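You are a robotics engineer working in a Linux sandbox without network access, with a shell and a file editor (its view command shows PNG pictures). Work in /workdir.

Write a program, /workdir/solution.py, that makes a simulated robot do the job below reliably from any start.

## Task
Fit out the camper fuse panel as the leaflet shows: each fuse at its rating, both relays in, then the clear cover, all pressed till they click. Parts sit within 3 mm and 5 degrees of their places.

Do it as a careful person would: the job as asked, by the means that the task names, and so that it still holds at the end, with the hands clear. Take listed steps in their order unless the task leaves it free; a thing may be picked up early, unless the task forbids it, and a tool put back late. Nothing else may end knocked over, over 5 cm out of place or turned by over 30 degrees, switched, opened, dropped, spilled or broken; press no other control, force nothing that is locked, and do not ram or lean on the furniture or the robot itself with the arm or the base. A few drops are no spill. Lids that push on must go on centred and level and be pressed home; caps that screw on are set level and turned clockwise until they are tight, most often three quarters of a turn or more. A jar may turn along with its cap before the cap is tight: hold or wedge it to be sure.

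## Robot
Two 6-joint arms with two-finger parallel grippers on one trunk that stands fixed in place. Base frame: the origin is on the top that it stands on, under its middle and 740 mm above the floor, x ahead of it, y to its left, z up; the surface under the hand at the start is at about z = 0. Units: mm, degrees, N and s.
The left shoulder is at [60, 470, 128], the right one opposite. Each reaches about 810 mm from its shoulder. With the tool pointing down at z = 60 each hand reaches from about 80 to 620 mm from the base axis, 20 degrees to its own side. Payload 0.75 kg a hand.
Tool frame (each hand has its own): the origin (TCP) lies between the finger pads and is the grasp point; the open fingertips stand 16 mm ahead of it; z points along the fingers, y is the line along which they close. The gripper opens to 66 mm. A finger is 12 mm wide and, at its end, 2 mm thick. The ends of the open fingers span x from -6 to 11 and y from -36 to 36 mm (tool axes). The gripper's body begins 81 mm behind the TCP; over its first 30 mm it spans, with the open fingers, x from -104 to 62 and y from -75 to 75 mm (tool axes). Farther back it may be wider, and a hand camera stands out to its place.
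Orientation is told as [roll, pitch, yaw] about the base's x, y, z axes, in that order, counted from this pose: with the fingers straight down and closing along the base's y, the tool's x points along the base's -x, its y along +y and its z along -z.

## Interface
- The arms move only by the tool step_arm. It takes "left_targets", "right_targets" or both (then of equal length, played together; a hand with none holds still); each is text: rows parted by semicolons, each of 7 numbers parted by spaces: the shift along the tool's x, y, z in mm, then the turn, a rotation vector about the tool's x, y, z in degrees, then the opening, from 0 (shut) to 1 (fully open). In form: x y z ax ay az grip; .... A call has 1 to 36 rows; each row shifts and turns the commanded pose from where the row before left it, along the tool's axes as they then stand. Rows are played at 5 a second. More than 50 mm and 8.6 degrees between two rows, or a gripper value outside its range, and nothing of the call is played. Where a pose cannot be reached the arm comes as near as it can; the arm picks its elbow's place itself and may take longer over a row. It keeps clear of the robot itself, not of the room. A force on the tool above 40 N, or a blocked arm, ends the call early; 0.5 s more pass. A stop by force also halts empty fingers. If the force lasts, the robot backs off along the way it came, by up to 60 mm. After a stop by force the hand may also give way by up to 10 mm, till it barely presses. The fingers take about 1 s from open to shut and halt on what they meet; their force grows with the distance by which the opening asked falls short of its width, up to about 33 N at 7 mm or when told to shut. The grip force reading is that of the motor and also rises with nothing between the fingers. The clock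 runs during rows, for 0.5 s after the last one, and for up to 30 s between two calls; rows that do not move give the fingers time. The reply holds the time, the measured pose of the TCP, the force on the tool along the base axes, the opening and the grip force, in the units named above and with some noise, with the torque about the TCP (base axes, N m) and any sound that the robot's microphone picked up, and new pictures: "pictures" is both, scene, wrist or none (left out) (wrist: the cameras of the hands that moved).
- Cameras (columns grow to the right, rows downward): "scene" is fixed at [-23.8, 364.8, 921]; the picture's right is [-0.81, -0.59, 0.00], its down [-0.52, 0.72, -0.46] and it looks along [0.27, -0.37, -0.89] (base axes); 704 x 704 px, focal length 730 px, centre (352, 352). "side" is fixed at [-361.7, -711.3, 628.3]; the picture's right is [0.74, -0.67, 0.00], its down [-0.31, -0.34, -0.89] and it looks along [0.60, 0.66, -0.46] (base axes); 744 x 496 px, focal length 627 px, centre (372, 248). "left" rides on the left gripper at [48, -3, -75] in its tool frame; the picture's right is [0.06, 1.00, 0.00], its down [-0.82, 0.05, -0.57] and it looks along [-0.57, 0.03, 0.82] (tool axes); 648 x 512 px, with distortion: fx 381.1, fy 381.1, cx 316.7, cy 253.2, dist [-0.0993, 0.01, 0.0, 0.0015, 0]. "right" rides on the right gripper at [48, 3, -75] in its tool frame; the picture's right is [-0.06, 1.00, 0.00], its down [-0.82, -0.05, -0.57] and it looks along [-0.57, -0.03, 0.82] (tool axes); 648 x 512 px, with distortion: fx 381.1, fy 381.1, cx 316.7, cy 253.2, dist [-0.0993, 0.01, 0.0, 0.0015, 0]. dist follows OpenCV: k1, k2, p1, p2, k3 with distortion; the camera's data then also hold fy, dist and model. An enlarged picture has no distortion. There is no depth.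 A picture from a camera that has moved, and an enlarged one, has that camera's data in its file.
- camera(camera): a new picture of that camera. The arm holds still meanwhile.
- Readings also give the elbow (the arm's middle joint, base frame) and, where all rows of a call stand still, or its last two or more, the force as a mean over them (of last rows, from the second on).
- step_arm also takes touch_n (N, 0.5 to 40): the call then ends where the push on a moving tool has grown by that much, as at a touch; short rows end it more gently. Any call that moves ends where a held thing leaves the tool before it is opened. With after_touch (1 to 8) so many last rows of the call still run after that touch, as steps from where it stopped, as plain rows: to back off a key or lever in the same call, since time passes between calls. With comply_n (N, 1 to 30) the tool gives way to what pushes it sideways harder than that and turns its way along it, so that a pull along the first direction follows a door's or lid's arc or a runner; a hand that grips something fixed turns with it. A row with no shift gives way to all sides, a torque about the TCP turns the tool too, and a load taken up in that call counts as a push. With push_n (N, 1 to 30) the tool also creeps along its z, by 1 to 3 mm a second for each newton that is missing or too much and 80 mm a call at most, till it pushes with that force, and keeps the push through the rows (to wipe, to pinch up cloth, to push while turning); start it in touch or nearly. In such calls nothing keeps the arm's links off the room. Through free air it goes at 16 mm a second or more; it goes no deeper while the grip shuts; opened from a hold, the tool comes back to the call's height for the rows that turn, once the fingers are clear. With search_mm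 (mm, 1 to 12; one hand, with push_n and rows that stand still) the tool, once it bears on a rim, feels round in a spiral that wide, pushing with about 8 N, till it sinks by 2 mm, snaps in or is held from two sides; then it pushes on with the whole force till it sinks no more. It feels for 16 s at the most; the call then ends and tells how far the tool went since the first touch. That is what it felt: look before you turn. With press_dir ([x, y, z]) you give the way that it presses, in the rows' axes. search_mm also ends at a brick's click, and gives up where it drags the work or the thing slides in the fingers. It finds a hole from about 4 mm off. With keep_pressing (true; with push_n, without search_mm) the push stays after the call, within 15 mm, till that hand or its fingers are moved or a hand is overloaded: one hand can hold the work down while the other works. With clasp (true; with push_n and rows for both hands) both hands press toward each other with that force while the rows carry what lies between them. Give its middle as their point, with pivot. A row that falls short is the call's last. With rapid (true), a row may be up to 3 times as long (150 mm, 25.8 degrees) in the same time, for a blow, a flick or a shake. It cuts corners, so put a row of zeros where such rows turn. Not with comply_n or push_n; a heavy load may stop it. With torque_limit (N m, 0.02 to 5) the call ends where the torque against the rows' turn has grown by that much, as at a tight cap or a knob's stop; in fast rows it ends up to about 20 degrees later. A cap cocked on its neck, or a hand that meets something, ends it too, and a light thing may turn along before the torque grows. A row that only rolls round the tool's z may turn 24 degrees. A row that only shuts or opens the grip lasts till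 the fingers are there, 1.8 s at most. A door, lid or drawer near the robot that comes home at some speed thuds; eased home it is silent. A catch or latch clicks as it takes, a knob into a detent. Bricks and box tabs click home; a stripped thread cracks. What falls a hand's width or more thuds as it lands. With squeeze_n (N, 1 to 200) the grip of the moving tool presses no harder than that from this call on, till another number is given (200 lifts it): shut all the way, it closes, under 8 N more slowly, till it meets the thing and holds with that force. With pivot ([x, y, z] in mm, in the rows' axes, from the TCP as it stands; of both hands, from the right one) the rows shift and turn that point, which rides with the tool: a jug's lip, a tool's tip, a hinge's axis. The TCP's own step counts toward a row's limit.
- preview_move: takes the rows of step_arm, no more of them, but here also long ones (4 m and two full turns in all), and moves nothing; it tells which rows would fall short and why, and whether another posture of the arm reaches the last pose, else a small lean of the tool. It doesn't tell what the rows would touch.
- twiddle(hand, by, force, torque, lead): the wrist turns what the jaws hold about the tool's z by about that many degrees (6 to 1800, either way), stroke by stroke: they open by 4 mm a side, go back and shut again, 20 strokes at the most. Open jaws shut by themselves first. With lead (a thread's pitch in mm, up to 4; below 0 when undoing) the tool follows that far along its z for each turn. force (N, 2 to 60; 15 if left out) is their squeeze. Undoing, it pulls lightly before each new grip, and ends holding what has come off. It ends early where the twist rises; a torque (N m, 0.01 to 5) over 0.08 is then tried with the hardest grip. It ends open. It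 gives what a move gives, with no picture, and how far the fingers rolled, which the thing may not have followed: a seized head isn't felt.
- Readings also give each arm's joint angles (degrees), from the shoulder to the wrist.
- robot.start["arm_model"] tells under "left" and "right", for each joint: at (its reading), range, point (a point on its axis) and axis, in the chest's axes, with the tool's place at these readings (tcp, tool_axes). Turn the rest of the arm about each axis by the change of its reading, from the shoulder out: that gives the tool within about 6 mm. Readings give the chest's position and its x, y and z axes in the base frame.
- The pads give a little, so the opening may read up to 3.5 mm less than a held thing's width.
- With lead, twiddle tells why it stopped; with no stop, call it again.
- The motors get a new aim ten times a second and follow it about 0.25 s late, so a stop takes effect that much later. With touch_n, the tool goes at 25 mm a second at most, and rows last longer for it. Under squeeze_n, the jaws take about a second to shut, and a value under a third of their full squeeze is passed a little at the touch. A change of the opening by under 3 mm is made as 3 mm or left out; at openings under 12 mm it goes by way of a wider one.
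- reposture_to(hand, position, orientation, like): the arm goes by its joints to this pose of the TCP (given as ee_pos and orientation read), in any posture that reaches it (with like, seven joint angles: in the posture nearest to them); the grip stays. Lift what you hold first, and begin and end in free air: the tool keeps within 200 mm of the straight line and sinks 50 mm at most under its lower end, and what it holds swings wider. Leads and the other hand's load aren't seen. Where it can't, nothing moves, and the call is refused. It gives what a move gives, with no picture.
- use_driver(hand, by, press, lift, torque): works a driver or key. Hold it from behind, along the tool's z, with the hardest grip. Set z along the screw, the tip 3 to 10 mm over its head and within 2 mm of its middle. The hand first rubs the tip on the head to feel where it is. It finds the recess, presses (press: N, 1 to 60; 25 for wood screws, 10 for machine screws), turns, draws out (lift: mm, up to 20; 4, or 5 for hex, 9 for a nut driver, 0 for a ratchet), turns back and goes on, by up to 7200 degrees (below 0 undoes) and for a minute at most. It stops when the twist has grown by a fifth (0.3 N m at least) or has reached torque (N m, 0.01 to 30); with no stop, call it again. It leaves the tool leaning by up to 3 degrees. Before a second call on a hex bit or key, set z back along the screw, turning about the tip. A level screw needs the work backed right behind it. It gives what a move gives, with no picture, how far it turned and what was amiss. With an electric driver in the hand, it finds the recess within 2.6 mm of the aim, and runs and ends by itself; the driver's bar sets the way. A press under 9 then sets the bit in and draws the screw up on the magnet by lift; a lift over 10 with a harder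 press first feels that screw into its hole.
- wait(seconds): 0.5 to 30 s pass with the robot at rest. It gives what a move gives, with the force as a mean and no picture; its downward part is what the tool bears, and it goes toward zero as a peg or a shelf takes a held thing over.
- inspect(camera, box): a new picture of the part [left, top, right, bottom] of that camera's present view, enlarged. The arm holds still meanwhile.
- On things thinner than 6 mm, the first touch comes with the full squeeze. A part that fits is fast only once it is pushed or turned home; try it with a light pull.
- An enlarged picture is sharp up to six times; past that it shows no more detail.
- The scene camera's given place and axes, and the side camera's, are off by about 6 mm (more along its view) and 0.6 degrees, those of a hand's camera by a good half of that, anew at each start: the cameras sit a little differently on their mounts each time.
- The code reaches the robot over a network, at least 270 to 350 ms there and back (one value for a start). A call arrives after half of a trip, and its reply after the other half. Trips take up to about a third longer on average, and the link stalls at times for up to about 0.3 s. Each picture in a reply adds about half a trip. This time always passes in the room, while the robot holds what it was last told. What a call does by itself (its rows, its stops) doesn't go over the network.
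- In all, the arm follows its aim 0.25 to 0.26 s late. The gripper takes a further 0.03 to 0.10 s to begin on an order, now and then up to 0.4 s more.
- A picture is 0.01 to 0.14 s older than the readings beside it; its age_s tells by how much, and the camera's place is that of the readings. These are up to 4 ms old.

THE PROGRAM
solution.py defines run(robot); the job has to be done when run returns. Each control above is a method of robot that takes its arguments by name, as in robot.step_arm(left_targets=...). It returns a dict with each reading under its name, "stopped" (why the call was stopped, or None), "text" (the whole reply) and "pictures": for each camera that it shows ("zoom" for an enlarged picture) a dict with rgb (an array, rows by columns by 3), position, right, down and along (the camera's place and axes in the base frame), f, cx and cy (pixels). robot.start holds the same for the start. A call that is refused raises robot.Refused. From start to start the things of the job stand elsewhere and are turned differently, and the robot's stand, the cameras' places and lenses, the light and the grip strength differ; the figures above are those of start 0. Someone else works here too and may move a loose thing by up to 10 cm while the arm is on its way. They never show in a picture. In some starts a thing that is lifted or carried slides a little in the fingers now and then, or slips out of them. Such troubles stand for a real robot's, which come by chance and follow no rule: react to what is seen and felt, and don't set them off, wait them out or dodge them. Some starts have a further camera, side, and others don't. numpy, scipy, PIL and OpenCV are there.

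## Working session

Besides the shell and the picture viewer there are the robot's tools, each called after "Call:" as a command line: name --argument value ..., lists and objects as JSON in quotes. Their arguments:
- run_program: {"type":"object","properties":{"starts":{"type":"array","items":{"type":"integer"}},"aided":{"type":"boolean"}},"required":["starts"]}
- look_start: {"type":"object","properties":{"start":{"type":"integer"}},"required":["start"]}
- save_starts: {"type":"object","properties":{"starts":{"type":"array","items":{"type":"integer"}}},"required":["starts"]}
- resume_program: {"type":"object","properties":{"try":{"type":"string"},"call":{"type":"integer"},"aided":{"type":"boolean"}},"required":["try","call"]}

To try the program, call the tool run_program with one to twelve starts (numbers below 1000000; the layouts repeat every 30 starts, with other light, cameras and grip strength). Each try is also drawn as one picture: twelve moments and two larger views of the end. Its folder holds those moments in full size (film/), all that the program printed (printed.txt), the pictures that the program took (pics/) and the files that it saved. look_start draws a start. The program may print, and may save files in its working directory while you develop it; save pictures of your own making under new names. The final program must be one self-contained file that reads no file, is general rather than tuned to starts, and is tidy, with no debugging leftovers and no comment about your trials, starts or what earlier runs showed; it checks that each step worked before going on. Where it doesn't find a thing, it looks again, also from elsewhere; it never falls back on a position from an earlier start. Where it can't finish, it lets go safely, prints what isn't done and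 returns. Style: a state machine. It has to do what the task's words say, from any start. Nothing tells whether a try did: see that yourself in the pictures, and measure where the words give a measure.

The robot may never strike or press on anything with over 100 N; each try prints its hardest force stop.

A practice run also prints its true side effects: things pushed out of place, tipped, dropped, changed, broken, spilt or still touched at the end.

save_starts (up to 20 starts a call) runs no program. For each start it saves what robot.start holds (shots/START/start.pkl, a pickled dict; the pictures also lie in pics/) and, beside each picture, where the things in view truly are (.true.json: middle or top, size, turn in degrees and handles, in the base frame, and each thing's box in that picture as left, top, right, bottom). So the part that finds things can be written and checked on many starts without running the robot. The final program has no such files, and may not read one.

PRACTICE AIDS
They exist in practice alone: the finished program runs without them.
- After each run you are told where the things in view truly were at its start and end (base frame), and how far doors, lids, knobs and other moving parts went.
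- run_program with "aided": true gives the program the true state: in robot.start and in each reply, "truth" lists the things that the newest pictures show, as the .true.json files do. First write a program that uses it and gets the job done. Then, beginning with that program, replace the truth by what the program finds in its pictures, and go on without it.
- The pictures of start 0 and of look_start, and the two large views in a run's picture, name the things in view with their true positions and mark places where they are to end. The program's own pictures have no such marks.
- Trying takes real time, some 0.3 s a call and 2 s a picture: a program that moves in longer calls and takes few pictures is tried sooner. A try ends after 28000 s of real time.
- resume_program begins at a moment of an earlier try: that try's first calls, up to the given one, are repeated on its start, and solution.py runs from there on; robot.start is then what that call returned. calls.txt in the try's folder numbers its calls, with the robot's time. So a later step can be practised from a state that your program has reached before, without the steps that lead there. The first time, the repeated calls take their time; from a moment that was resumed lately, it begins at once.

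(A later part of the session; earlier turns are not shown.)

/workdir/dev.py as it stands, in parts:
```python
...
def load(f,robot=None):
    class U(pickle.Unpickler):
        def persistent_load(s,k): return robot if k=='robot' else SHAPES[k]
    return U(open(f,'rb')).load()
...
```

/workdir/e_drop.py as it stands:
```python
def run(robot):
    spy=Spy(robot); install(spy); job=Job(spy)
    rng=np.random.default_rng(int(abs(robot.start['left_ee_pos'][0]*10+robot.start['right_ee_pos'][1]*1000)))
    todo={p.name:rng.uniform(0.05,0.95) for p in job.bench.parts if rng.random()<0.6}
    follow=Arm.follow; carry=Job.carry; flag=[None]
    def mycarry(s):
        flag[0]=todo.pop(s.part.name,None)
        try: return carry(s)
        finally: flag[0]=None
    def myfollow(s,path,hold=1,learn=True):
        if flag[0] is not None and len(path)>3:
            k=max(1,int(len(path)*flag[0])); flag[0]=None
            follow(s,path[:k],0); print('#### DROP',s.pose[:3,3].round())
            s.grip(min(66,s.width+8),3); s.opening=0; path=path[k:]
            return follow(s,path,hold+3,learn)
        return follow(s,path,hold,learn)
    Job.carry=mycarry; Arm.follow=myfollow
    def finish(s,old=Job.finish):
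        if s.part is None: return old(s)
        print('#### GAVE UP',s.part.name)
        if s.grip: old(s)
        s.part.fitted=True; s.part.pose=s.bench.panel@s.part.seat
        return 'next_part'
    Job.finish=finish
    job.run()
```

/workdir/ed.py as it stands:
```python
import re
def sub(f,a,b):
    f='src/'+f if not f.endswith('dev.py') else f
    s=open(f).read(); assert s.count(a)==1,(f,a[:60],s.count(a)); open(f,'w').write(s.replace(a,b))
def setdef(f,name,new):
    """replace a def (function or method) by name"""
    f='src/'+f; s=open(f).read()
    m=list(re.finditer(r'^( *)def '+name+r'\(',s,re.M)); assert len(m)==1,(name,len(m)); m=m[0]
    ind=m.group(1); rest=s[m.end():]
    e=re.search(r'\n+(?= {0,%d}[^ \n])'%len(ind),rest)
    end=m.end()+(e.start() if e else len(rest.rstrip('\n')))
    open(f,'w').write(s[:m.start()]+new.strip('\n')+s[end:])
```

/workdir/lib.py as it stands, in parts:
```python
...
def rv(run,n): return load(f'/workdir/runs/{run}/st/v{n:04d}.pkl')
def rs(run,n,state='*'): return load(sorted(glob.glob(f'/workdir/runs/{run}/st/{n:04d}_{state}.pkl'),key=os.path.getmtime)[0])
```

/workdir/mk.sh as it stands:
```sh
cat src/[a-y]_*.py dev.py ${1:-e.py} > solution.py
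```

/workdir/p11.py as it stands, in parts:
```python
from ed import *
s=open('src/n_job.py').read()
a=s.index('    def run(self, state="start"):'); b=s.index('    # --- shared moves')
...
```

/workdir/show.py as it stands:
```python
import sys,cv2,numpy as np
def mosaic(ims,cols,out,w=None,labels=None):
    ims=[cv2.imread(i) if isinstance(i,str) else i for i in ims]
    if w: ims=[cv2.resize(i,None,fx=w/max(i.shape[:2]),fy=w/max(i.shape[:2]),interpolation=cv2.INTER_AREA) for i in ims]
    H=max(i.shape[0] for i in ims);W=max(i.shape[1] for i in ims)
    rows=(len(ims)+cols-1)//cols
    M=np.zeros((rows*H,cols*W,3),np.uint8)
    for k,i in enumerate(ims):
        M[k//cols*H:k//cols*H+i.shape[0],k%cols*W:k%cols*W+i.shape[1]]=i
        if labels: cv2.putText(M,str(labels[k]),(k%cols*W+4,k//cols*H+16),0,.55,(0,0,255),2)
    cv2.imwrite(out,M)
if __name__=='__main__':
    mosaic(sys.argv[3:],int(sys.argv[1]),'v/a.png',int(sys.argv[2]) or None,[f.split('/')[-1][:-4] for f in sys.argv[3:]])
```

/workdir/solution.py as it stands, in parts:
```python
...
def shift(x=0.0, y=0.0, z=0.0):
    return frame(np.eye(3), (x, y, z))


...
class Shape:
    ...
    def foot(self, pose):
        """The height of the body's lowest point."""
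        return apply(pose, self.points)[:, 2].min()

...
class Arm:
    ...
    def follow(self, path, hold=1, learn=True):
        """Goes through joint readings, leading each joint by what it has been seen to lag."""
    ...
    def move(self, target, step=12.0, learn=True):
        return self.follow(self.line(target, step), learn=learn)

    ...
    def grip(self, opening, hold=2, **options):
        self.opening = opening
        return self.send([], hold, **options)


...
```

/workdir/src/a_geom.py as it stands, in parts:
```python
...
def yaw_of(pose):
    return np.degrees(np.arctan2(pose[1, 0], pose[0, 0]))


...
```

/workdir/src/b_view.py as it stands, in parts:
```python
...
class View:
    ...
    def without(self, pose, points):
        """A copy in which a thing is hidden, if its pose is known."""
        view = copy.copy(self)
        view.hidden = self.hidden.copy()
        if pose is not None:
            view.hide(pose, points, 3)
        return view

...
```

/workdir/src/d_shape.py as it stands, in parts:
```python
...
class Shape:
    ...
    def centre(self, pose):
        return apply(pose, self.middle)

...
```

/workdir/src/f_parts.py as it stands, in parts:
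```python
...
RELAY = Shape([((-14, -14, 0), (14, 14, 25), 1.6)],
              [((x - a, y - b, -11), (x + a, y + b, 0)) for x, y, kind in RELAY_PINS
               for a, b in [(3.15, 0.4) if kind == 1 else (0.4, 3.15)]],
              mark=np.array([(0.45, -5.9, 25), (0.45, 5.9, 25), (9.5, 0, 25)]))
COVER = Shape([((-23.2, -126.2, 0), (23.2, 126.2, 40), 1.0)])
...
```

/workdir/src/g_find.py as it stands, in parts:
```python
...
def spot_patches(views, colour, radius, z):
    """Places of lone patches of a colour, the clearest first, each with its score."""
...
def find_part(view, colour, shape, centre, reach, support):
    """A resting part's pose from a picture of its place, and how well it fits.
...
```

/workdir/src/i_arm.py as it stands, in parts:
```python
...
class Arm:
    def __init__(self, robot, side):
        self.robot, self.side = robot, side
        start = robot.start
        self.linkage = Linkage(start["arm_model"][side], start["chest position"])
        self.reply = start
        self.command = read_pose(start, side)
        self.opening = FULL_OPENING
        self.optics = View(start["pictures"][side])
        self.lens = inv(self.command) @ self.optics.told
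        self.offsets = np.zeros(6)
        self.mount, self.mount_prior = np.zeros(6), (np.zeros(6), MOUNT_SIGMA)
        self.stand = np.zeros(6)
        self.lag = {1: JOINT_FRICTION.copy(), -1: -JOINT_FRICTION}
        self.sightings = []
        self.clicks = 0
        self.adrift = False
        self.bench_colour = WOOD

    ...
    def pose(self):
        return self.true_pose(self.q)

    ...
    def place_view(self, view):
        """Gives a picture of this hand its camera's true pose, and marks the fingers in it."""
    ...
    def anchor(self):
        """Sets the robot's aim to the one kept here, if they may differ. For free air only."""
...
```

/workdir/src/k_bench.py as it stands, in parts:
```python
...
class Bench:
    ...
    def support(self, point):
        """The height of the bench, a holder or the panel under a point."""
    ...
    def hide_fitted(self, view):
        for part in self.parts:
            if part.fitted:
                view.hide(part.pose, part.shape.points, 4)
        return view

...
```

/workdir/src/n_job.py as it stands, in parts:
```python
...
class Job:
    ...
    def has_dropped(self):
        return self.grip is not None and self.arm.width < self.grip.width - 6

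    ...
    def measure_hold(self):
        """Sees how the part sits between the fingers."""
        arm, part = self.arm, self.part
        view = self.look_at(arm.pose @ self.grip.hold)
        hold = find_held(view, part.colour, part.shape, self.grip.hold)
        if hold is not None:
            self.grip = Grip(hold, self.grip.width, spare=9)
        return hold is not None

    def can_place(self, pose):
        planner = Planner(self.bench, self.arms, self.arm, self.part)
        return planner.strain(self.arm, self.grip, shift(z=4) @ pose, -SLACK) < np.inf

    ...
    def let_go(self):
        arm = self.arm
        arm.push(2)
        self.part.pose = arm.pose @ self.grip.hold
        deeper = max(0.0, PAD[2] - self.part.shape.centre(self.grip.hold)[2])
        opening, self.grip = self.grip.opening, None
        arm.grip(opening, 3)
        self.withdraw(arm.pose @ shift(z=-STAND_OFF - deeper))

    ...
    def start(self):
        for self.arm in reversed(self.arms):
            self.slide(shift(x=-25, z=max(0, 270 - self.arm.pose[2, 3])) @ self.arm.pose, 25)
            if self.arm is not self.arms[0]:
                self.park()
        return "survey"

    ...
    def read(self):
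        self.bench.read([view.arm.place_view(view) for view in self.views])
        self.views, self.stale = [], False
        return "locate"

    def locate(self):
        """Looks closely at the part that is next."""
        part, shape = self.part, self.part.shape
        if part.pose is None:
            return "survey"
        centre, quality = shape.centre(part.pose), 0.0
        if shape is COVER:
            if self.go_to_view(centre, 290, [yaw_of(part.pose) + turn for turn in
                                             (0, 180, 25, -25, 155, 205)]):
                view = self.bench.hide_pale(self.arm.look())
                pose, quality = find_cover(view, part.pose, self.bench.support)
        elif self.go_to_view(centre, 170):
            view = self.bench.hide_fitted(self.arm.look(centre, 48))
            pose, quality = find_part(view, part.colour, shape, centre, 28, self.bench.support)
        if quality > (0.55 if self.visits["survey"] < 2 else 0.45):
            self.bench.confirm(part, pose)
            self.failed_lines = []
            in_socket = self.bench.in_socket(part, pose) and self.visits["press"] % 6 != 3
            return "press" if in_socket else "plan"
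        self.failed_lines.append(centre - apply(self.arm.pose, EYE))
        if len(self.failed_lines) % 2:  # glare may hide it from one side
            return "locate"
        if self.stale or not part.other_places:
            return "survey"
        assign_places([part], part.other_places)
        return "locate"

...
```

```bash
cd /workdir && cat > /tmp/ed5.py <<'E'
from ed import *
sub('i_arm.py','''        self.clicks = 0
        self.adrift = False
''','''        self.clicks = 0
        self.adrift = True
''')
sub('n_job.py','''self.arm.pose, 25)
            if self.arm''','''self.arm.pose, 25)
            self.arm.anchor()
            if self.arm''')
E
PYTHONPATH=. python /tmp/ed5.py; cat > t78.py <<'E'
from lib import *
R='051_start31'
for n0,n in ((924,927),(927,929),(960,963),(963,965),(996,999),(1032,1035)):
    job,_=rs(R,n0,'locate'); v=rv(R,n); B=job.bench; c=RELAY.centre(job.part.pose)
    B.hide_fitted(v)
    p,q=find_part(v,'grey',RELAY,c,28,B.support)
    w=v.without(B.parts[-1].pose,COVER.points)
    p2,q2=find_part(w,'grey',RELAY,c,28,B.support)
    print(n,c,'|',RELAY.centre(p),round(q,2),'|',RELAY.centre(p2),round(q2,2),p2[2,:3], B.parts[-1].pose[:3,3],yaw_of(B.parts[-1].pose))
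E
python t78.py; sed -n '/^class EdgeFinder/,$p' src/d_shape.py; sed -n '/def without/,/^$/p;/def hide(/,/^$/p' src/b_view.py; cat src/e_colour.py
```

```text
927 [ 385. -355.   18.] | [ 403.99 -383.46   14.  ] 0.21 | [ 382.37 -352.22   14.  ] 0.7 [-0. -1.  0.] [ 415.  -392.5    0. ] 144.0
929 [ 385. -355.   18.] | [ 406.48 -370.91   25.  ] 0.23 | [ 383.01 -352.52   14.  ] 0.79 [-1. -0.  0.] [ 415.  -392.5    0. ] 144.0
963 [ 385. -355.   18.] | [ 401.87 -370.76   14.  ] 0.3 | [ 382.93 -352.51   14.  ] 0.94 [-0. -1. -0.] [ 415.  -392.5    0. ] 144.0
965 [ 385. -355.   18.] | [ 402.02 -368.17   14.  ] 0.14 | [ 383.58 -352.3    14.  ] 0.76 [ 0. -1.  0.] [ 415.  -392.5    0. ] 144.0
999 [ 385. -355.   18.] | [ 403.4  -372.97   14.  ] 0.21 | [ 383.31 -352.51   14.  ] 0.83 [-1.  0.  0.] [ 415.  -392.5    0. ] 144.0
1035 [ 385. -355.   18.] | [ 404.59 -382.36   14.  ] 0.21 | [ 382.44 -351.9    14.  ] 0.69 [-0. -1.  0.] [ 415.  -392.5    0. ] 144.0
class EdgeFinder(Finder):
    """For a shape whose faces may be lighter or darker than what lies beside them."""

    creases = True
    reaches = (1.2, 0.8, 0.5, 0.4)
    HEADINGS = np.arange(12) * np.pi / 12

    def __init__(self, view, shape, pose):
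        softness = max(0.8, 0.2 * view.focal[0] / norm(shape.centre(pose) - view.pose[:3, 3]))
        self.gain = np.hypot(softness, 1.2)
        super().__init__(view, self.gain * np.log(blur(view.rgb, softness) + 12), shape)

    def strength(self, steps):
        return norm(steps, axis=2)

    def evidence(self, patch, shown):
        """For each heading, how clearly an edge runs that way."""
        down, right = np.gradient(blur(patch, 0.7) / self.gain, axis=(0, 1))
        slopes = np.array([norm(down * np.cos(a) - right * np.sin(a), axis=2) for a in self.HEADINGS])
        return np.sqrt(ramp(slopes - np.roll(slopes, 6, axis=0), 0.01, 0.12)) * shown

    def scores(self, evidence, pose, size, project):
        points, directions, _ = self.shape.edges(self.view, pose, self.shape.size.max() / 16, True)
        pixels = project(points)
        x, y = (project(points + directions) - pixels).T
        headings = np.rint(np.arctan2(y, x) / self.HEADINGS[1]).astype(int) % 12
        span = evidence.shape[1] - size + 1
        places = np.clip(np.rint(pixels), 0, size - 1).astype(int)
        return sum(evidence[h, r:r + span, c:c + span] for h, (c, r) in zip(headings, places)), len(points)
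    def hide(self, pose, points, margin=0):
        """Marks the hull of these points as something that blocks the view."""
        points = apply(inv(self.pose) @ pose, points)
        shares = np.linspace(0, 0.5, 9)[:, None, None, None]
        points = (points + shares * (points[:, None] - points)).reshape(-1, 3)
        points = points[(points[:, 2] > 5) & (norm(points[:, :2], axis=1) < 1.9 * points[:, 2])]
        if len(points) > 2:
            outline = cv2.convexHull(np.rint(self.project(points)).astype(np.int32))
            cv2.fillConvexPoly(self.hidden, outline, 1)
            cv2.polylines(self.hidden, [outline], True, 1, int(2 * margin) + 1)

    def without(self, pose, points):
        """A copy in which a thing is hidden, if its pose is known."""
        view = copy.copy(self)
        view.hidden = self.hidden.copy()
        if pose is not None:
            view.hide(pose, points, 3)
        return view


# ---------------------------------------------------------------------------
# Colours, with the bench's wood as the reference
# ---------------------------------------------------------------------------
WOOD = np.array([1.0, 0.85, 0.65])
# The cameras' tone curve makes hue and saturation depend on brightness; these
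# tables give them at the brightnesses in LEVELS.
LEVELS = [40, 70, 120, 200, 250]
WOOD_SATURATION = [0.45, 0.43, 0.40, 0.34, 0.27]
VIVID_SATURATION = [0.86, 0.79, 0.68, 0.60, 0.48]
HUE_RANGES = {"red": (-20, [7, 8, 10, 12, 13]), "orange": ([7, 8, 10, 12, 13], [22, 25, 29, 35, 40]),
              "yellow": ([31, 32, 34, 38, 42], 75), "green": (80, 165), "blue": (200, 250),
              "purple": (255, 320), "brown": (15, [28.5, 28.5, 28.7, 30.5, 31.5]),
              "wood": ([28.5, 28.5, 28.7, 30.5, 31.5], 42)}


def bench_colour(views):
    """The commonest colour of the bench in one camera's pictures, red taken as 1."""
    seen = []
    for view in views:
        image, shown = view.plan(view.rgb, np.eye(4), np.arange(100, 480, 4.0),
                                 np.arange(-500, 350, 4.0), 0.0)
        seen.append(image[shown & (image[..., 0] > 70) & (image.max(axis=2) < 250)])
    seen = np.vstack(seen)
    tints = np.log((seen[:, 1:] + 1) / seen[:, :1])
    tint = np.median(tints, axis=0)
    for reach in (0.2, 0.1, 0.06):
        tint = np.median(tints[norm(tints - tint, axis=1) < reach], axis=0)
    return np.r_[1.0, np.exp(tint)]


def tones(view):
    """Hue, saturation and brightness of a picture after white balance."""
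    balanced = blur(view.rgb, 0.7) * (WOOD / view.bench).astype(np.float32)
    hue, saturation, value = cv2.split(cv2.cvtColor(balanced, cv2.COLOR_RGB2HSV))
    return wrap(hue - 150) + 150, saturation * value / (value + 4), value


def likeness(view, colour):
    """How much each pixel looks like this colour, from 0 to 1."""
    hue, saturation, value = tones(view)

    def limit(table):
        return np.interp(value, LEVELS, np.broadcast_to(table, len(LEVELS)))

    paleness = 1 - saturation / limit(WOOD_SATURATION)
    if colour == "grey":
        like = ramp(paleness, 0.15, 0.55) * ramp(value, 35, 75)
    elif colour == "clear":
        like = ramp(paleness, 0.05, 0.45) * ramp(value, 50, 80)
    elif colour == "white":
        like = ramp(paleness, 0.2, 0.45) * ramp(value, 55, 90)
    elif colour == "brass":
        like = ramp(paleness, -0.2, -0.5) * ramp(np.minimum(hue - 20, 62 - hue), 0, 4) * ramp(value, 15, 35)
    else:
        low, high = map(limit, HUE_RANGES[colour])
        like = ramp(np.minimum(hue - low, high - hue), -1.5, 1.5) * ramp(saturation * value, 8, 20)
        vivid = ramp(saturation - limit(VIVID_SATURATION), -0.08, 0.08)
        if colour in ("brown", "wood"):
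            like *= ramp(paleness, 0.4, 0.2) * (1 - vivid)
        elif colour == "orange":
            like *= vivid
        elif colour == "yellow":  # paled by glare, it still differs from wood in hue
            like *= np.maximum(vivid, ramp(hue, 41, 45) * ramp(saturation, 0.28, 0.38))
        else:
            like *= ramp(saturation + 0.22 * ramp(value, 200, 250), 0.3, 0.5)
    return like.astype(np.float32)
```

```bash
cd /workdir && cat > /tmp/ed6.py <<'E'
from ed import *
sub('n_job.py','''            pose, quality = find_part(view,''','''            if shape is RELAY:  # the cover is much of its colour
                view = view.without(self.bench.parts[-1].pose, COVER.points)
            pose, quality = find_part(view,''')
E
PYTHONPATH=. python /tmp/ed6.py; sed -n 24,45p dev.py; sed -n 58,84p dev.py; cat t70.py | head -30
```

```text
class Pk(pickle.Pickler):
    def persistent_id(s,o):
        if isinstance(o,Spy): return 'robot'
        if isinstance(o,Shape): return [k for k,v in SHAPES.items() if v is o][0]
    def reducer_override(s,o):
        if isinstance(o,View):
            d=dict(o.__dict__); d['rgb']=cv2.imencode('.png',o.rgb.astype(np.uint8))[1]; d['grey']=None; d['hidden']=np.packbits(o.hidden)
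            return _mkview,(),d,None,None,_setview
        return NotImplemented
def _mkview(): return View.__new__(View)
def _setview(v,d):
    v.__dict__.update(d); v.rgb=cv2.imdecode(d['rgb'],1).astype(np.float32); v.grey=v.rgb.mean(2); v.hidden=np.unpackbits(d['hidden'])[:v.grey.size].reshape(v.grey.shape)
for _f in(_mkview,_setview): _f.__module__='sol'; setattr(_m,_f.__name__,_f)
def save(o,f):
    with open(f,'wb') as h: Pk(h).dump(o)
def load(f,robot=None):
    class U(pickle.Unpickler):
        def persistent_load(s,k): return robot if k=='robot' else SHAPES[k]
    return U(open(f,'rb')).load()
def light(a):
    b=copy.copy(a); b.optics=None; b.sightings=[]; b.reply={k:v for k,v in a.reply.items() if k not in('pictures','truth')}; return b
SPY=None
    globals()['print']=_pr
    step=Job.step
    def mystep(s,state):
        for a in s.arms: a.reply={k:v for k,v in a.reply.items() if k not in('pictures','truth')}
        save((s,state),f'st/{SPY.n:04d}_{state}.pkl')
        print(f'[{SPY.n}] t={SPY.t:.0f} {state} {s.part.name if s.part else ""} {s.arm.side if s.arm else ""}',flush=True)
        t0=time.process_time()
        try: r=getattr(s,state)()
        except (Halted,Dropped,s.robot.Refused) as e:
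            import traceback; print('   EXC',type(e).__name__,[f'{x.name}:{x.lineno}' for x in traceback.extract_tb(e.__traceback__)][1:],s.arm.pose[:3,3],s.arm.width)
            class J: 
                robot=s.robot
            def boom(): raise e
            setattr(s,state,boom)
            try: r=step(s,state)
            finally: delattr(s,state)
        if state=='plan' and s.plan_made:
            p=s.plan_made; sg=lambda T:int(round(lean_of(T)*np.sign(-T[2,0]+1e-6)))
            print('     plan',p.arm.side,sg(p.grip.tool(s.part.pose)),'>',sg(p.grip.tool(p.target)),'open',p.grip.opening,'cost %.1f'%p.cost,'final' if p.final else ('station',p.target[:3,3],p.target[2,:3]),'cpu %.1f'%(time.process_time()-t0))
        if state=='calibrate' and s.bench.panel is not None:
            print('     panel',twist(s.bench.panel))
            for a in s.arms: print('     ',a.side,len(a.sightings),a.offsets,a.mount,a.mount_prior[1][3]<1,'resid',np.array([twist(inv(s.bench.panel)@a.true_pose(q)@a.camera@seen) for q,seen,w in a.sightings]).std(0))
        if state=='read':
            b=s.bench; print('     leaflet',None if b.leaflet is None else twist(b.leaflet@shift(96.5))[2:5],'holders',[twist(p)[2:5] for _,p in b.holders],[(p.colour,None if p.pose is None else p.pose[:2,3].round(),len(p.other_places)) for p in b.parts if not p.fitted])
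        return r
    Job.step=mystep
    look=Arm.look
from lib import *
from multiprocessing import Pool
def one(f):
    j,_=load(f); b=j.bench; r=f.split('/')[1]; T=truth(int(r.split('start')[1])%30)
    vs=[v.arm.place_view(v) for v in j.views]; t0=time.process_time(); b.read(vs); s=f'{r} {f[-13:-9]} {time.process_time()-t0:.0f}s slots {len(b.filled_slots(vs))} of {1+sum(not p.fitted for p in b.parts[:5])}'
    for sh,p in b.holders:
        t=[t for t in T if ('fuse holder' if sh is FUSE_HOLDER else 'relay holder') in t['name']]
        if t: t=t[0]; s+=f' {"F" if sh is FUSE_HOLDER else "R"}H {norm((p[:3,3]-t["centre"])[:2]):.0f}/{wrap(yaw_of(p)-t["yaw"]-90,180):.0f}'
    t=[t for t in T if 'leaflet' in t['name']][0]; s+=f' L {norm(((b.leaflet@shift(96.5))[:3,3]-t["centre"])[:2]):.0f}'
    c=b.parts[-1]; t=[t for t in T if 'cover' in t['name']][0]; s+=' C '+('None' if c.pose is None else f'{norm((c.pose[:3,3]-t["centre"])[:2]):.0f}')
    return s
with Pool(4) as p:
    for s in p.imap(one,sorted(glob.glob('runs/04[12]_*/st/*_read.pkl')+glob.glob('runs/036_*/st/*_read.pkl'))): print(s)
```

```bash
cd /workdir && cat > t79.py <<'E'
from lib import *
from multiprocessing import Pool
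def one(f):
    j,_=load(f); b=j.bench
    if j.part.shape is not RELAY and not f.endswith(('0039_read.pkl','0037_read.pkl')): return None
    vs=[v.arm.place_view(v) for v in j.views]; b.read(vs)
    vs=[v.without(b.parts[-1].pose,COVER.points) for v in vs]
    P=spot_patches(vs,'grey',12,18)
    return f"{f.split('/')[1]} {f[-13:-9]} {j.part.name[:6]} "+' '.join(f'{s:.2f}@{p[0]:.0f},{p[1]:.0f}/{b.support(p):.0f}' for s,p in P[:7])
with Pool(4) as p:
    for s in p.imap(one,sorted(glob.glob('runs/05[01]_*/st/*_read.pkl'))):
        if s: print(s)
E
python t79.py
```

```text
050_start23 0037 30 A f 0.92@235,-112/0 0.90@132,-222/0 0.64@388,-162/29 0.59@392,-208/29 0.54@395,-250/29 0.49@392,-2/0 0.30@590,-612/0
050_start26 0039 30 A f 0.83@338,-132/0 0.79@318,40/0 0.77@390,88/29 0.74@398,8/29 0.70@398,-102/29 0.58@395,-60/29 0.54@132,185/20
050_start26 0400 second 0.81@330,90/0 0.65@402,-102/29 0.45@198,-698/0 0.45@142,112/20 0.45@348,-700/0 0.41@592,-470/0 0.34@25,-705/0
050_start27 0039 30 A f 0.82@342,-120/0 0.81@288,48/0 0.69@398,102/29 0.64@402,-55/29 0.61@405,-98/29 0.60@400,-15/29 0.47@200,-702/0
050_start28 0039 30 A f 0.91@195,-115/0 0.88@405,-5/29 0.80@330,-42/0 0.74@405,-112/29 0.68@400,-205/29 0.64@398,-158/29 0.40@398,-62/29
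050_start60 0039 30 A f 0.90@278,-160/0 0.84@230,25/0 0.61@345,-152/29 0.57@345,-110/29 0.50@342,58/29 0.50@342,-38/29 0.42@535,-522/0
050_start61 0037 30 A f 0.93@162,-110/0 0.89@152,-38/0 0.66@400,-200/29 0.61@400,-160/29 0.56@395,-115/29 0.33@595,-562/0 0.28@620,-650/0
050_start63 0039 30 A f 0.90@160,-50/0 0.85@280,-220/0 0.70@340,-38/29 0.62@345,-158/29 0.60@345,-200/29 0.45@340,0/29 0.42@552,-550/0
050_start66 0039 30 A f 0.96@145,-120/0 0.81@208,-282/0 0.67@355,-160/29 0.65@355,-202/29 0.50@142,140/20 0.37@612,-555/0 0.37@565,-548/0
050_start67 0039 30 A f 0.94@160,-92/0 0.87@335,-158/0 0.87@398,0/29 0.65@400,-200/29 0.65@400,-160/29 0.47@322,155/20 0.46@392,-110/29
050_start69 0039 30 A f 0.86@302,-60/0 0.68@345,-280/0 0.54@405,-202/29 0.53@405,-160/29 0.51@392,5/29 0.42@598,-562/0 0.33@238,150/20
050_start69 0351 second 0.85@265,-312/0 0.47@405,-202/29 0.42@595,-565/0 0.28@625,-652/0 0.25@222,60/20 0.25@650,-542/0 0.19@672,-608/0
050_start72 0039 30 A f 0.91@190,-182/0 0.81@278,-285/0 0.76@390,-142/29 0.71@405,-62/29 0.69@395,48/29 0.54@405,-112/29 0.38@590,-525/0
051_start31 0037 30 A f 0.92@162,-110/0 0.89@152,-38/0 0.67@395,-155/29 0.55@400,-200/29 0.53@392,-115/29 0.34@595,-562/0 0.30@610,-608/0
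051_start31 0445 first  0.89@152,-40/0 0.80@420,-158/29 0.40@405,-202/29 0.39@595,-568/0 0.29@642,-542/0 0.27@642,-665/0 0.24@618,-642/0
051_start31 0564 first  0.91@132,-308/0 0.77@412,-162/29 0.42@405,-195/29 0.39@600,-560/0 0.31@610,-638/0 0.23@650,-542/0 0.18@688,-612/0
051_start31 0612 first  0.80@412,-158/29 0.74@400,-278/0 0.45@410,-188/29 0.35@595,-565/0 0.30@610,-615/0 0.28@630,-658/0 0.23@652,-542/0
051_start31 0885 second 0.83@375,-320/0 0.50@405,-202/29 0.37@595,-570/0 0.28@640,-542/0 0.27@638,-662/0 0.24@615,-642/0 0.18@688,-632/0
051_start31 0924 second 0.85@385,-355/0 0.52@405,-202/29 0.40@598,-560/0 0.26@632,-658/0 0.25@635,-542/0 0.18@688,-615/0 0.15@688,-688/0
051_start31 0960 second 0.83@385,-355/0 0.59@405,-200/29 0.36@595,-565/0 0.30@610,-610/0 0.28@630,-658/0 0.24@652,-542/0 0.18@688,-658/0
051_start31 0996 second 0.84@385,-355/0 0.56@405,-202/29 0.38@598,-570/0 0.27@630,-658/0 0.24@652,-542/0 0.19@688,-628/0 0.16@275,90/20
051_start31 1032 second 0.85@385,-355/0 0.54@405,-202/29 0.40@600,-558/0 0.26@632,-658/0 0.24@635,-542/0 0.18@688,-610/0 0.15@688,-688/0
051_start32 0039 30 A f 0.90@98,-75/0 0.83@168,-282/0 0.74@350,-58/29 0.67@340,-105/29 0.63@350,-150/29 0.48@342,60/29 0.48@538,-525/0
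051_start32 0593 first  0.89@75,-105/0 0.83@170,-280/0 0.59@350,-150/29 0.59@352,-110/29 0.41@538,-520/0 0.38@32,-740/0 0.32@605,-500/0
051_start34 0747 first  0.89@115,-195/0 0.87@162,-288/0 0.45@545,-568/0 0.41@355,-202/29 0.40@355,-160/29 0.31@240,-382/0 0.31@608,-548/0
051_start34 0855 second 0.82@308,-510/0 0.56@355,-202/29 0.47@545,-565/0 0.32@615,-602/0 0.31@608,-550/0 0.26@560,-638/0 0.25@642,-688/0
051_start36 0039 30 A f 0.96@145,-120/0 0.82@208,-282/0 0.57@352,-160/29 0.54@348,-112/29 0.49@138,140/20 0.46@355,-202/29 0.36@612,-552/0
051_start36 0735 first  0.90@88,-142/0 0.82@208,-282/0 0.51@358,-160/29 0.50@358,-202/29 0.44@555,-552/0 0.32@620,-582/0 0.30@610,-545/0
051_start36 0811 second 0.90@90,-142/0 0.44@555,-555/0 0.41@355,-202/29 0.32@620,-588/0 0.26@615,-548/0 0.26@165,60/20 0.24@562,-635/0
051_start36 0880 second 0.92@125,-170/0 0.39@355,-202/29 0.37@612,-552/0 0.33@548,-562/0 0.29@560,-602/0 0.24@635,-690/0 0.23@562,-638/0
051_start38 0591 second 0.88@215,-230/0 0.52@400,-260/29 0.34@588,-612/0 0.31@635,-605/0 0.31@598,-660/0 0.18@250,30/20 0.18@398,-378/0
051_start40 0039 30 A f 0.92@145,-52/0 0.90@240,-205/0 0.68@342,-18/29 0.59@345,-58/29 0.57@348,-102/29 0.47@35,-705/0 0.44@230,-700/0
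051_start40 0673 second 0.89@278,-202/0 0.43@32,-708/0 0.43@230,-705/0 0.42@542,-470/0 0.41@355,-102/29 0.38@372,-702/0 0.32@615,-438/0
051_start41 0039 30 A f 0.85@360,-215/0 0.80@280,15/0 0.67@400,-60/29 0.67@400,-102/29 0.64@398,-140/29 0.45@395,58/29 0.43@268,-740/0
051_start41 0644 first  0.83@328,-138/0 0.79@280,18/0 0.58@410,-145/29 0.58@410,-102/29 0.44@270,-740/0 0.41@405,-740/0 0.41@375,-740/0
051_start44 0039 30 A f 0.83@360,-225/0 0.83@318,-35/0 0.64@390,62/29 0.57@400,-108/29 0.56@392,-35/29 0.50@398,-150/29 0.40@240,-740/0
```

```bash
cd /workdir && cat > /tmp/ed7.py <<'E'
from ed import *
sub('n_job.py','''        arm = self.arm
        arm.move(shift(z=45) @ arm.pose, learn=False)
        arm.anchor()
        if self.has_dropped():
            self.grip = None
        return "carry" if self.grip else "survey"
''','''        arm, part = self.arm, self.part
        arm.move(shift(z=45) @ arm.pose, learn=False)
        arm.anchor()
        if not self.has_dropped():
            return "carry" if self.grip else "survey"
        pose, self.grip = arm.pose @ self.grip.hold, None
        fall = part.shape.foot(pose) - self.bench.support(part.shape.centre(pose))
        part.pose, part.other_places = shift(z=-fall) @ pose, []
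        return "locate"
''')
E
PYTHONPATH=. python /tmp/ed7.py; python - <<'E'
s=open('/workdir/e_drop.py').read()
s=s.replace("s.opening=0; path=path[k:]\n            return follow(s,path,hold+3,learn)","s.grip(0,1)\n            raise Halted")
s=s.replace("rng.random()<0.6}","rng.random()<0.4}")
open('/workdir/e_drop.py','w').write(s)
E
sed -n 9,17p e_drop.py; sh mk.sh e_drop.py; python -m pyflakes solution.py 2>&1 | head -5; cp -r src src_bak7
```

```text
        finally: flag[0]=None
    def myfollow(s,path,hold=1,learn=True):
        if flag[0] is not None and len(path)>3:
            k=max(1,int(len(path)*flag[0])); flag[0]=None
            follow(s,path[:k],0); print('#### DROP',s.pose[:3,3].round())
            s.grip(min(66,s.width+8),3); s.grip(0,1)
            raise Halted
        return follow(s,path,hold,learn)
    Job.carry=mycarry; Arm.follow=myfollow
python3.13: No module named pyflakes
```

Call:
run_program --starts '[31,32,41,43,45,46,47,49,51,52]' --aided true

```text
start 31: the program ran to its end; ended at 1463 s after 718 calls; force stops 0; side effects: none; picture: runs/052_start31/film.png
truly, at the start (base frame, mm): blue blade fuse middle [290.0, 159.0, 24.0], turned -97.0 degrees; yellow blade fuse middle [285.0, 119.0, 24.0], turned -97.0 degrees; orange blade fuse middle [275.0, 40.0, 24.0], turned -97.0 degrees; green blade fuse middle [269.0, 0.0, 24.0], turned -97.0 degrees; red blade fuse middle [264.0, -40.0, 24.0], turned -97.0 degrees; cube relay middle [158.0, -43.0, 14.0], turned -34.0 degrees; cube relay middle [168.0, -107.0, 14.0], turned 30.0 degrees; clear fuse cover middle [407.0, -389.0, 20.0], turned -126.0 degrees; purple blade fuse middle [280.0, 79.0, 24.0], turned -97.0 degrees; fuse holder middle [277.0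, 60.0, 10.0], turned -97.0 degrees; relay holder middle [275.0, -175.0, 10.0], turned -90.0 degrees; leaflet middle [567.0, 83.0, 133.0], turned -87.0 degrees
truly, at the end (base frame, mm): blue blade fuse middle [400.0, -90.0, 34.0], turned -90.0 degrees; yellow blade fuse middle [400.0, -59.0, 34.0], turned -90.0 degrees; orange blade fuse middle [400.0, -121.0, 35.0], turned -90.0 degrees; green blade fuse middle [400.0, 3.0, 35.0], turned -90.0 degrees; red blade fuse middle [400.0, -28.0, 34.0], turned -90.0 degrees; cube relay middle [400.0, -200.0, 37.0], turned -90.0 degrees; cube relay middle [400.0, -160.0, 37.0], turned -90.0 degrees; clear fuse cover middle [400.0, -100.0, 42.0], turned 90.0 degrees; relay holder middle [275.0, -175.0, 10.0], turned -90.0 degrees; safety goggles middle [670.0, -600.0, 37.0], turned -76.0 degrees

start 32: the program ran to its end; ended at 1222 s after 530 calls; force stops 0; side effects: none; picture: runs/052_start32/film.png
truly, at the start (base frame, mm): blue blade fuse middle [242.0, 257.0, 24.0], turned -109.0 degrees; yellow blade fuse middle [229.0, 219.0, 24.0], turned -109.0 degrees; orange blade fuse middle [203.0, 143.0, 24.0], turned -109.0 degrees; green blade fuse middle [189.0, 106.0, 24.0], turned -109.0 degrees; red blade fuse middle [176.0, 68.0, 24.0], turned -109.0 degrees; cube relay middle [98.0, -79.0, 14.0], turned 173.0 degrees; cube relay middle [178.0, -279.0, 14.0], turned 57.0 degrees; clear fuse cover middle [364.0, -304.0, 20.0], turned 11.0 degrees; relay holder middle [225.0, -125.0, 10.0], turned -90.0 degrees; purple blade fuse middle [216.0, 181.0, 24.0], turned -109.0 degrees; fuse holder middle [209.0, 162.0, 10.0], turned -109.0 degrees; leaflet middle [589.0, -21.0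, 133.0], turned -87.0 degrees
truly, at the end (base frame, mm): blue blade fuse middle [350.0, -40.0, 35.0], turned -90.0 degrees; yellow blade fuse middle [350.0, -9.0, 34.0], turned -90.0 degrees; orange blade fuse middle [350.0, -71.0, 35.0], turned -90.0 degrees; green blade fuse middle [350.0, 53.0, 35.0], turned -90.0 degrees; red blade fuse middle [350.0, 22.0, 34.0], turned -90.0 degrees; cube relay middle [350.0, -110.0, 37.0], turned -90.0 degrees; cube relay middle [350.0, -150.0, 38.0], turned -90.0 degrees; clear fuse cover middle [350.0, -50.0, 42.0], turned -90.0 degrees; safety goggles middle [620.0, -550.0, 37.0], turned -76.0 degrees; purple blade fuse middle [217.0, 181.0, 24.0], turned -112.0 degrees; fuse holder middle [210.0, 162.0, 10.0], turned -110.0 degrees; padlock middle [640.0, 470.0, 8.0], turned -50.0 degrees; relay holder middle [225.0, -125.0, 10.0], turned -90.0 degrees

start 41: the program ran to its end; ended at 1697 s after 781 calls; force stops 0; side effects: none; picture: runs/052_start41/film.png
truly, at the start (base frame, mm): blue blade fuse middle [174.0, 143.0, 24.0], turned -101.0 degrees; yellow blade fuse middle [166.0, 103.0, 24.0], turned -101.0 degrees; orange blade fuse middle [151.0, 25.0, 24.0], turned -101.0 degrees; green blade fuse middle [144.0, -15.0, 24.0], turned -101.0 degrees; red blade fuse middle [137.0, -54.0, 24.0], turned -101.0 degrees; cube relay middle [283.0, 8.0, 14.0], turned -38.0 degrees; cube relay middle [361.0, -222.0, 14.0], turned -22.0 degrees; clear fuse cover middle [372.0, -347.0, 20.0], turned 150.0 degrees; relay holder middle [275.0, -125.0, 10.0], turned -90.0 degrees; leaflet middle [572.0, 117.0, 133.0], turned -88.0 degrees; purple blade fuse middle [159.0, 64.0, 24.0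], turned -101.0 degrees; fuse holder middle [155.0, 44.0, 10.0], turned -101.0 degrees
truly, at the end (base frame, mm): blue blade fuse middle [400.0, -40.0, 35.0], turned 90.0 degrees; yellow blade fuse middle [400.0, -9.0, 34.0], turned 90.0 degrees; orange blade fuse middle [400.0, -71.0, 35.0], turned -90.0 degrees; green blade fuse middle [400.0, 53.0, 35.0], turned -90.0 degrees; red blade fuse middle [400.0, 22.0, 34.0], turned 90.0 degrees; cube relay middle [400.0, -110.0, 37.0], turned -90.0 degrees; cube relay middle [400.0, -150.0, 37.0], turned -91.0 degrees; clear fuse cover middle [450.0, -144.0, 24.0], turned 90.0 degrees; safety goggles middle [670.0, -550.0, 37.0], turned -76.0 degrees; relay holder middle [275.0, -125.0, 10.0], turned -90.0 degrees

start 43: the program ran to its end; ended at 1516 s after 693 calls; force stops 0; side effects: none; picture: runs/052_start43/film.png
truly, at the start (base frame, mm): blue blade fuse middle [317.0, 240.0, 24.0], turned -98.0 degrees; yellow blade fuse middle [312.0, 200.0, 24.0], turned -98.0 degrees; orange blade fuse middle [301.0, 121.0, 24.0], turned -98.0 degrees; green blade fuse middle [296.0, 81.0, 24.0], turned -98.0 degrees; red blade fuse middle [291.0, 41.0, 24.0], turned -98.0 degrees; cube relay middle [141.0, -96.0, 14.0], turned -89.0 degrees; cube relay middle [256.0, -237.0, 14.0], turned -28.0 degrees; clear fuse cover middle [492.0, -367.0, 20.0], turned -19.0 degrees; purple blade fuse middle [307.0, 160.0, 24.0], turned -98.0 degrees; fuse holder middle [304.0, 140.0, 10.0], turned -98.0 degrees; relay holder middle [275.0, -125.0, 10.0], turned -90.0 degrees; leaflet middle [602.0, 63.0, 133.0], turned -99.0 degrees
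truly, at the end (base frame, mm): blue blade fuse middle [400.0, -40.0, 35.0], turned -90.0 degrees; yellow blade fuse middle [400.0, -9.0, 34.0], turned 90.0 degrees; orange blade fuse middle [400.0, -71.0, 34.0], turned -90.0 degrees; green blade fuse middle [400.0, 53.0, 35.0], turned -90.0 degrees; red blade fuse middle [400.0, 22.0, 35.0], turned -90.0 degrees; cube relay middle [400.0, -150.0, 37.0], turned -90.0 degrees; cube relay middle [400.0, -110.0, 37.0], turned -90.0 degrees; clear fuse cover middle [400.0, -50.0, 42.0], turned -90.0 degrees; purple blade fuse middle [304.0, 161.0, 24.0], turned -98.0 degrees; safety goggles middle [670.0, -550.0, 37.0], turned -76.0 degrees; fuse holder middle [301.0, 141.0, 10.0], turned -98.0 degrees; relay holder middle [273.0, -125.0, 10.0], turned -92.0 degrees

start 45: the program ran to its end; ended at 1713 s after 742 calls; force stops 0; side effects: none; picture: runs/052_start45/film.png
truly, at the start (base frame, mm): blue blade fuse middle [199.0, 241.0, 24.0], turned -93.0 degrees; yellow blade fuse middle [196.0, 202.0, 24.0], turned -93.0 degrees; orange blade fuse middle [192.0, 122.0, 24.0], turned -93.0 degrees; green blade fuse middle [190.0, 82.0, 24.0], turned -93.0 degrees; red blade fuse middle [188.0, 42.0, 24.0], turned -93.0 degrees; cube relay middle [155.0, -101.0, 14.0], turned 162.0 degrees; cube relay middle [276.0, 9.0, 14.0], turned -93.0 degrees; clear fuse cover middle [319.0, -329.0, 20.0], turned 3.0 degrees; relay holder middle [225.0, -125.0, 10.0], turned -90.0 degrees; leaflet middle [506.0, -26.0, 133.0], turned -84.0 degrees; purple blade fuse middle [194.0, 162.0, 24.0], turned -93.0 degrees; fuse holder middle [193.0, 142.0, 10.0], turned -93.0 degrees; padlock middle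 [640.0, 470.0, 8.0], turned -50.0 degrees
truly, at the end (base frame, mm): blue blade fuse middle [350.0, -40.0, 34.0], turned 90.0 degrees; yellow blade fuse middle [350.0, -9.0, 34.0], turned 90.0 degrees; orange blade fuse middle [111.0, 120.0, 4.0], turned 70.0 degrees; green blade fuse middle [350.0, 53.0, 35.0], turned -90.0 degrees; red blade fuse middle [350.0, 22.0, 34.0], turned 90.0 degrees; cube relay middle [350.0, -110.0, 37.0], turned -90.0 degrees; cube relay middle [349.0, -150.0, 38.0], turned -90.0 degrees; clear fuse cover middle [350.0, -50.0, 42.0], turned -90.0 degrees; safety goggles middle [620.0, -550.0, 37.0], turned -76.0 degrees; purple blade fuse middle [194.0, 162.0, 24.0], turned -93.0 degrees; padlock middle [640.0, 470.0, 8.0], turned -50.0 degrees; fuse holder middle [193.0, 142.0, 10.0], turned -93.0 degrees

start 46: the program ran to its end; ended at 1791 s after 802 calls; force stops 2, the hardest at 40 N; side effects: none; picture: runs/052_start46/film.png
truly, at the start (base frame, mm): blue blade fuse middle [322.0, 199.0, 24.0], turned -123.0 degrees; yellow blade fuse middle [300.0, 165.0, 24.0], turned -123.0 degrees; orange blade fuse middle [256.0, 98.0, 24.0], turned -123.0 degrees; green blade fuse middle [234.0, 65.0, 24.0], turned -123.0 degrees; red blade fuse middle [212.0, 32.0, 24.0], turned -123.0 degrees; cube relay middle [172.0, -53.0, 14.0], turned 163.0 degrees; cube relay middle [171.0, -113.0, 14.0], turned 63.0 degrees; clear fuse cover middle [344.0, -401.0, 20.0], turned -28.0 degrees; relay holder middle [275.0, -125.0, 10.0], turned -90.0 degrees; purple blade fuse middle [278.0, 132.0, 24.0], turned -123.0 degrees; fuse holder middle [267.0, 115.0, 10.0], turned -123.0 degrees; leaflet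 middle [616.0, -99.0, 133.0], turned -88.0 degrees
truly, at the end (base frame, mm): blue blade fuse middle [400.0, -40.0, 34.0], turned 90.0 degrees; yellow blade fuse middle [400.0, -9.0, 35.0], turned 90.0 degrees; orange blade fuse middle [400.0, -71.0, 35.0], turned -90.0 degrees; green blade fuse middle [400.0, 53.0, 34.0], turned -90.0 degrees; red blade fuse middle [399.0, 22.0, 37.0], turned 90.0 degrees; cube relay middle [400.0, -150.0, 38.0], turned -90.0 degrees; cube relay middle [400.0, -110.0, 37.0], turned -91.0 degrees; clear fuse cover middle [400.0, -50.0, 42.0], turned -90.0 degrees; purple blade fuse middle [278.0, 133.0, 24.0], turned -123.0 degrees; safety goggles middle [670.0, -550.0, 37.0], turned -76.0 degrees; fuse holder middle [267.0, 116.0, 10.0], turned -123.0 degrees; relay holder middle [275.0, -125.0, 10.0], turned -90.0 degrees

start 47: the program ran to its end; ended at 1778 s after 801 calls; force stops 0; side effects: none; picture: runs/052_start47/film.png
truly, at the start (base frame, mm): blue blade fuse middle [224.0, 287.0, 24.0], turned -79.0 degrees; yellow blade fuse middle [231.0, 248.0, 24.0], turned -79.0 degrees; orange blade fuse middle [247.0, 169.0, 24.0], turned -79.0 degrees; green blade fuse middle [255.0, 130.0, 24.0], turned -79.0 degrees; red blade fuse middle [263.0, 91.0, 24.0], turned -79.0 degrees; cube relay middle [241.0, 24.0, 14.0], turned 99.0 degrees; cube relay middle [333.0, -198.0, 14.0], turned -125.0 degrees; clear fuse cover middle [357.0, -319.0, 20.0], turned 163.0 degrees; relay holder middle [275.0, -75.0, 10.0], turned -90.0 degrees; purple blade fuse middle [239.0, 209.0, 24.0], turned -79.0 degrees; fuse holder middle [243.0, 189.0, 10.0], turned -79.0 degrees; leaflet middle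 [609.0, 56.0, 133.0], turned -103.0 degrees
truly, at the end (base frame, mm): blue blade fuse middle [400.0, 10.0, 35.0], turned -90.0 degrees; yellow blade fuse middle [400.0, 41.0, 34.0], turned -90.0 degrees; orange blade fuse middle [400.0, -21.0, 34.0], turned 90.0 degrees; green blade fuse middle [400.0, 103.0, 34.0], turned 90.0 degrees; red blade fuse middle [400.0, 72.0, 35.0], turned 90.0 degrees; cube relay middle [400.0, -60.0, 37.0], turned -90.0 degrees; cube relay middle [400.0, -100.0, 37.0], turned -90.0 degrees; clear fuse cover middle [400.0, 0.0, 42.0], turned -90.0 degrees; purple blade fuse middle [241.0, 208.0, 24.0], turned -79.0 degrees; fuse holder middle [245.0, 188.0, 10.0], turned -79.0 degrees; safety goggles middle [670.0, -500.0, 37.0], turned -76.0 degrees

start 49: the program ran to its end; ended at 1438 s after 660 calls; force stops 0; side effects: none; picture: runs/052_start49/film.png
truly, at the start (base frame, mm): blue blade fuse middle [256.0, 218.0, 24.0], turned -101.0 degrees; yellow blade fuse middle [249.0, 178.0, 24.0], turned -101.0 degrees; orange blade fuse middle [234.0, 100.0, 24.0], turned -101.0 degrees; green blade fuse middle [227.0, 61.0, 24.0], turned -101.0 degrees; red blade fuse middle [219.0, 21.0, 24.0], turned -101.0 degrees; cube relay middle [124.0, -85.0, 14.0], turned -136.0 degrees; cube relay middle [320.0, -233.0, 14.0], turned -82.0 degrees; clear fuse cover middle [435.0, -378.0, 20.0], turned 164.0 degrees; purple blade fuse middle [242.0, 139.0, 24.0], turned -101.0 degrees; relay holder middle [225.0, -125.0, 10.0], turned -90.0 degrees; fuse holder middle [238.0, 120.0, 10.0], turned -101.0 degrees; leaflet middle [541.0, -37.0, 133.0], turned -86.0 degrees
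truly, at the end (base frame, mm): blue blade fuse middle [350.0, -40.0, 35.0], turned -90.0 degrees; yellow blade fuse middle [350.0, -9.0, 34.0], turned -90.0 degrees; orange blade fuse middle [350.0, -71.0, 34.0], turned -90.0 degrees; green blade fuse middle [350.0, 53.0, 35.0], turned 90.0 degrees; red blade fuse middle [350.0, 22.0, 34.0], turned -90.0 degrees; cube relay middle [350.0, -150.0, 37.0], turned -90.0 degrees; cube relay middle [350.0, -110.0, 37.0], turned -90.0 degrees; clear fuse cover middle [350.0, -50.0, 42.0], turned 90.0 degrees; safety goggles middle [620.0, -550.0, 37.0], turned -76.0 degrees; purple blade fuse middle [241.0, 139.0, 24.0], turned -101.0 degrees; padlock middle [640.0, 470.0, 8.0], turned -50.0 degrees; relay holder middle [223.0, -125.0, 10.0], turned -89.0 degrees

start 51: the program ran to its end; ended at 2562 s after 1094 calls; force stops 1, the hardest at 40 N; side effects: none; picture: runs/052_start51/film.png
truly, at the start (base frame, mm): blue blade fuse middle [250.0, 223.0, 24.0], turned -78.0 degrees; yellow blade fuse middle [258.0, 184.0, 24.0], turned -78.0 degrees; orange blade fuse middle [275.0, 106.0, 24.0], turned -78.0 degrees; green blade fuse middle [283.0, 67.0, 24.0], turned -78.0 degrees; red blade fuse middle [291.0, 28.0, 24.0], turned -78.0 degrees; cube relay middle [188.0, -147.0, 14.0], turned 45.0 degrees; cube relay middle [215.0, -219.0, 14.0], turned -87.0 degrees; clear fuse cover middle [454.0, -341.0, 20.0], turned 150.0 degrees; purple blade fuse middle [266.0, 145.0, 24.0], turned -78.0 degrees; fuse holder middle [271.0, 125.0, 10.0], turned -78.0 degrees; relay holder middle [275.0, -125.0, 10.0], turned -90.0 degrees; leaflet middle [642.0, -20.0, 133.0], turned -83.0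 degrees
truly, at the end (base frame, mm):

start 52: the program ran to its end; ended at 1086 s after 483 calls; force stops 0; side effects: none; picture: runs/052_start52/film.png
truly, at the start (base frame, mm): blue blade fuse middle [331.0, 178.0, 24.0], turned -114.0 degrees; yellow blade fuse middle [315.0, 141.0, 24.0], turned -114.0 degrees; orange blade fuse middle [283.0, 68.0, 24.0], turned -114.0 degrees; green blade fuse middle [267.0, 31.0, 24.0], turned -114.0 degrees; red blade fuse middle [251.0, -6.0, 24.0], turned -114.0 degrees; cube relay middle [119.0, -68.0, 14.0], turned -74.0 degrees; cube relay middle [275.0, -157.0, 27.0], turned -90.0 degrees; clear fuse cover middle [419.0, -310.0, 20.0], turned -37.0 degrees; purple blade fuse middle [299.0, 104.0, 24.0], turned -114.0 degrees; relay holder middle [275.0, -125.0, 10.0], turned -90.0 degrees; fuse holder middle [291.0, 86.0, 10.0], turned -114.0 degrees; leaflet middle [584.0, 48.0, 133.0], turned -99.0 degrees
truly, at the end (base frame, mm): blue blade fuse middle [400.0, -40.0, 35.0], turned 90.0 degrees; yellow blade fuse middle [400.0, -9.0, 35.0], turned 90.0 degrees; orange blade fuse middle [400.0, -71.0, 35.0], turned 90.0 degrees; green blade fuse middle [400.0, 53.0, 34.0], turned -90.0 degrees; red blade fuse middle [400.0, 22.0, 35.0], turned 90.0 degrees; cube relay middle [400.0, -150.0, 37.0], turned -90.0 degrees; cube relay middle [400.0, -110.0, 37.0], turned -89.0 degrees; clear fuse cover middle [400.0, -50.0, 42.0], turned -90.0 degrees; safety goggles middle [670.0, -550.0, 37.0], turned -76.0 degrees; purple blade fuse middle [297.0, 104.0, 24.0], turned -117.0 degrees; relay holder middle [275.0, -125.0, 10.0], turned -90.0 degrees
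```

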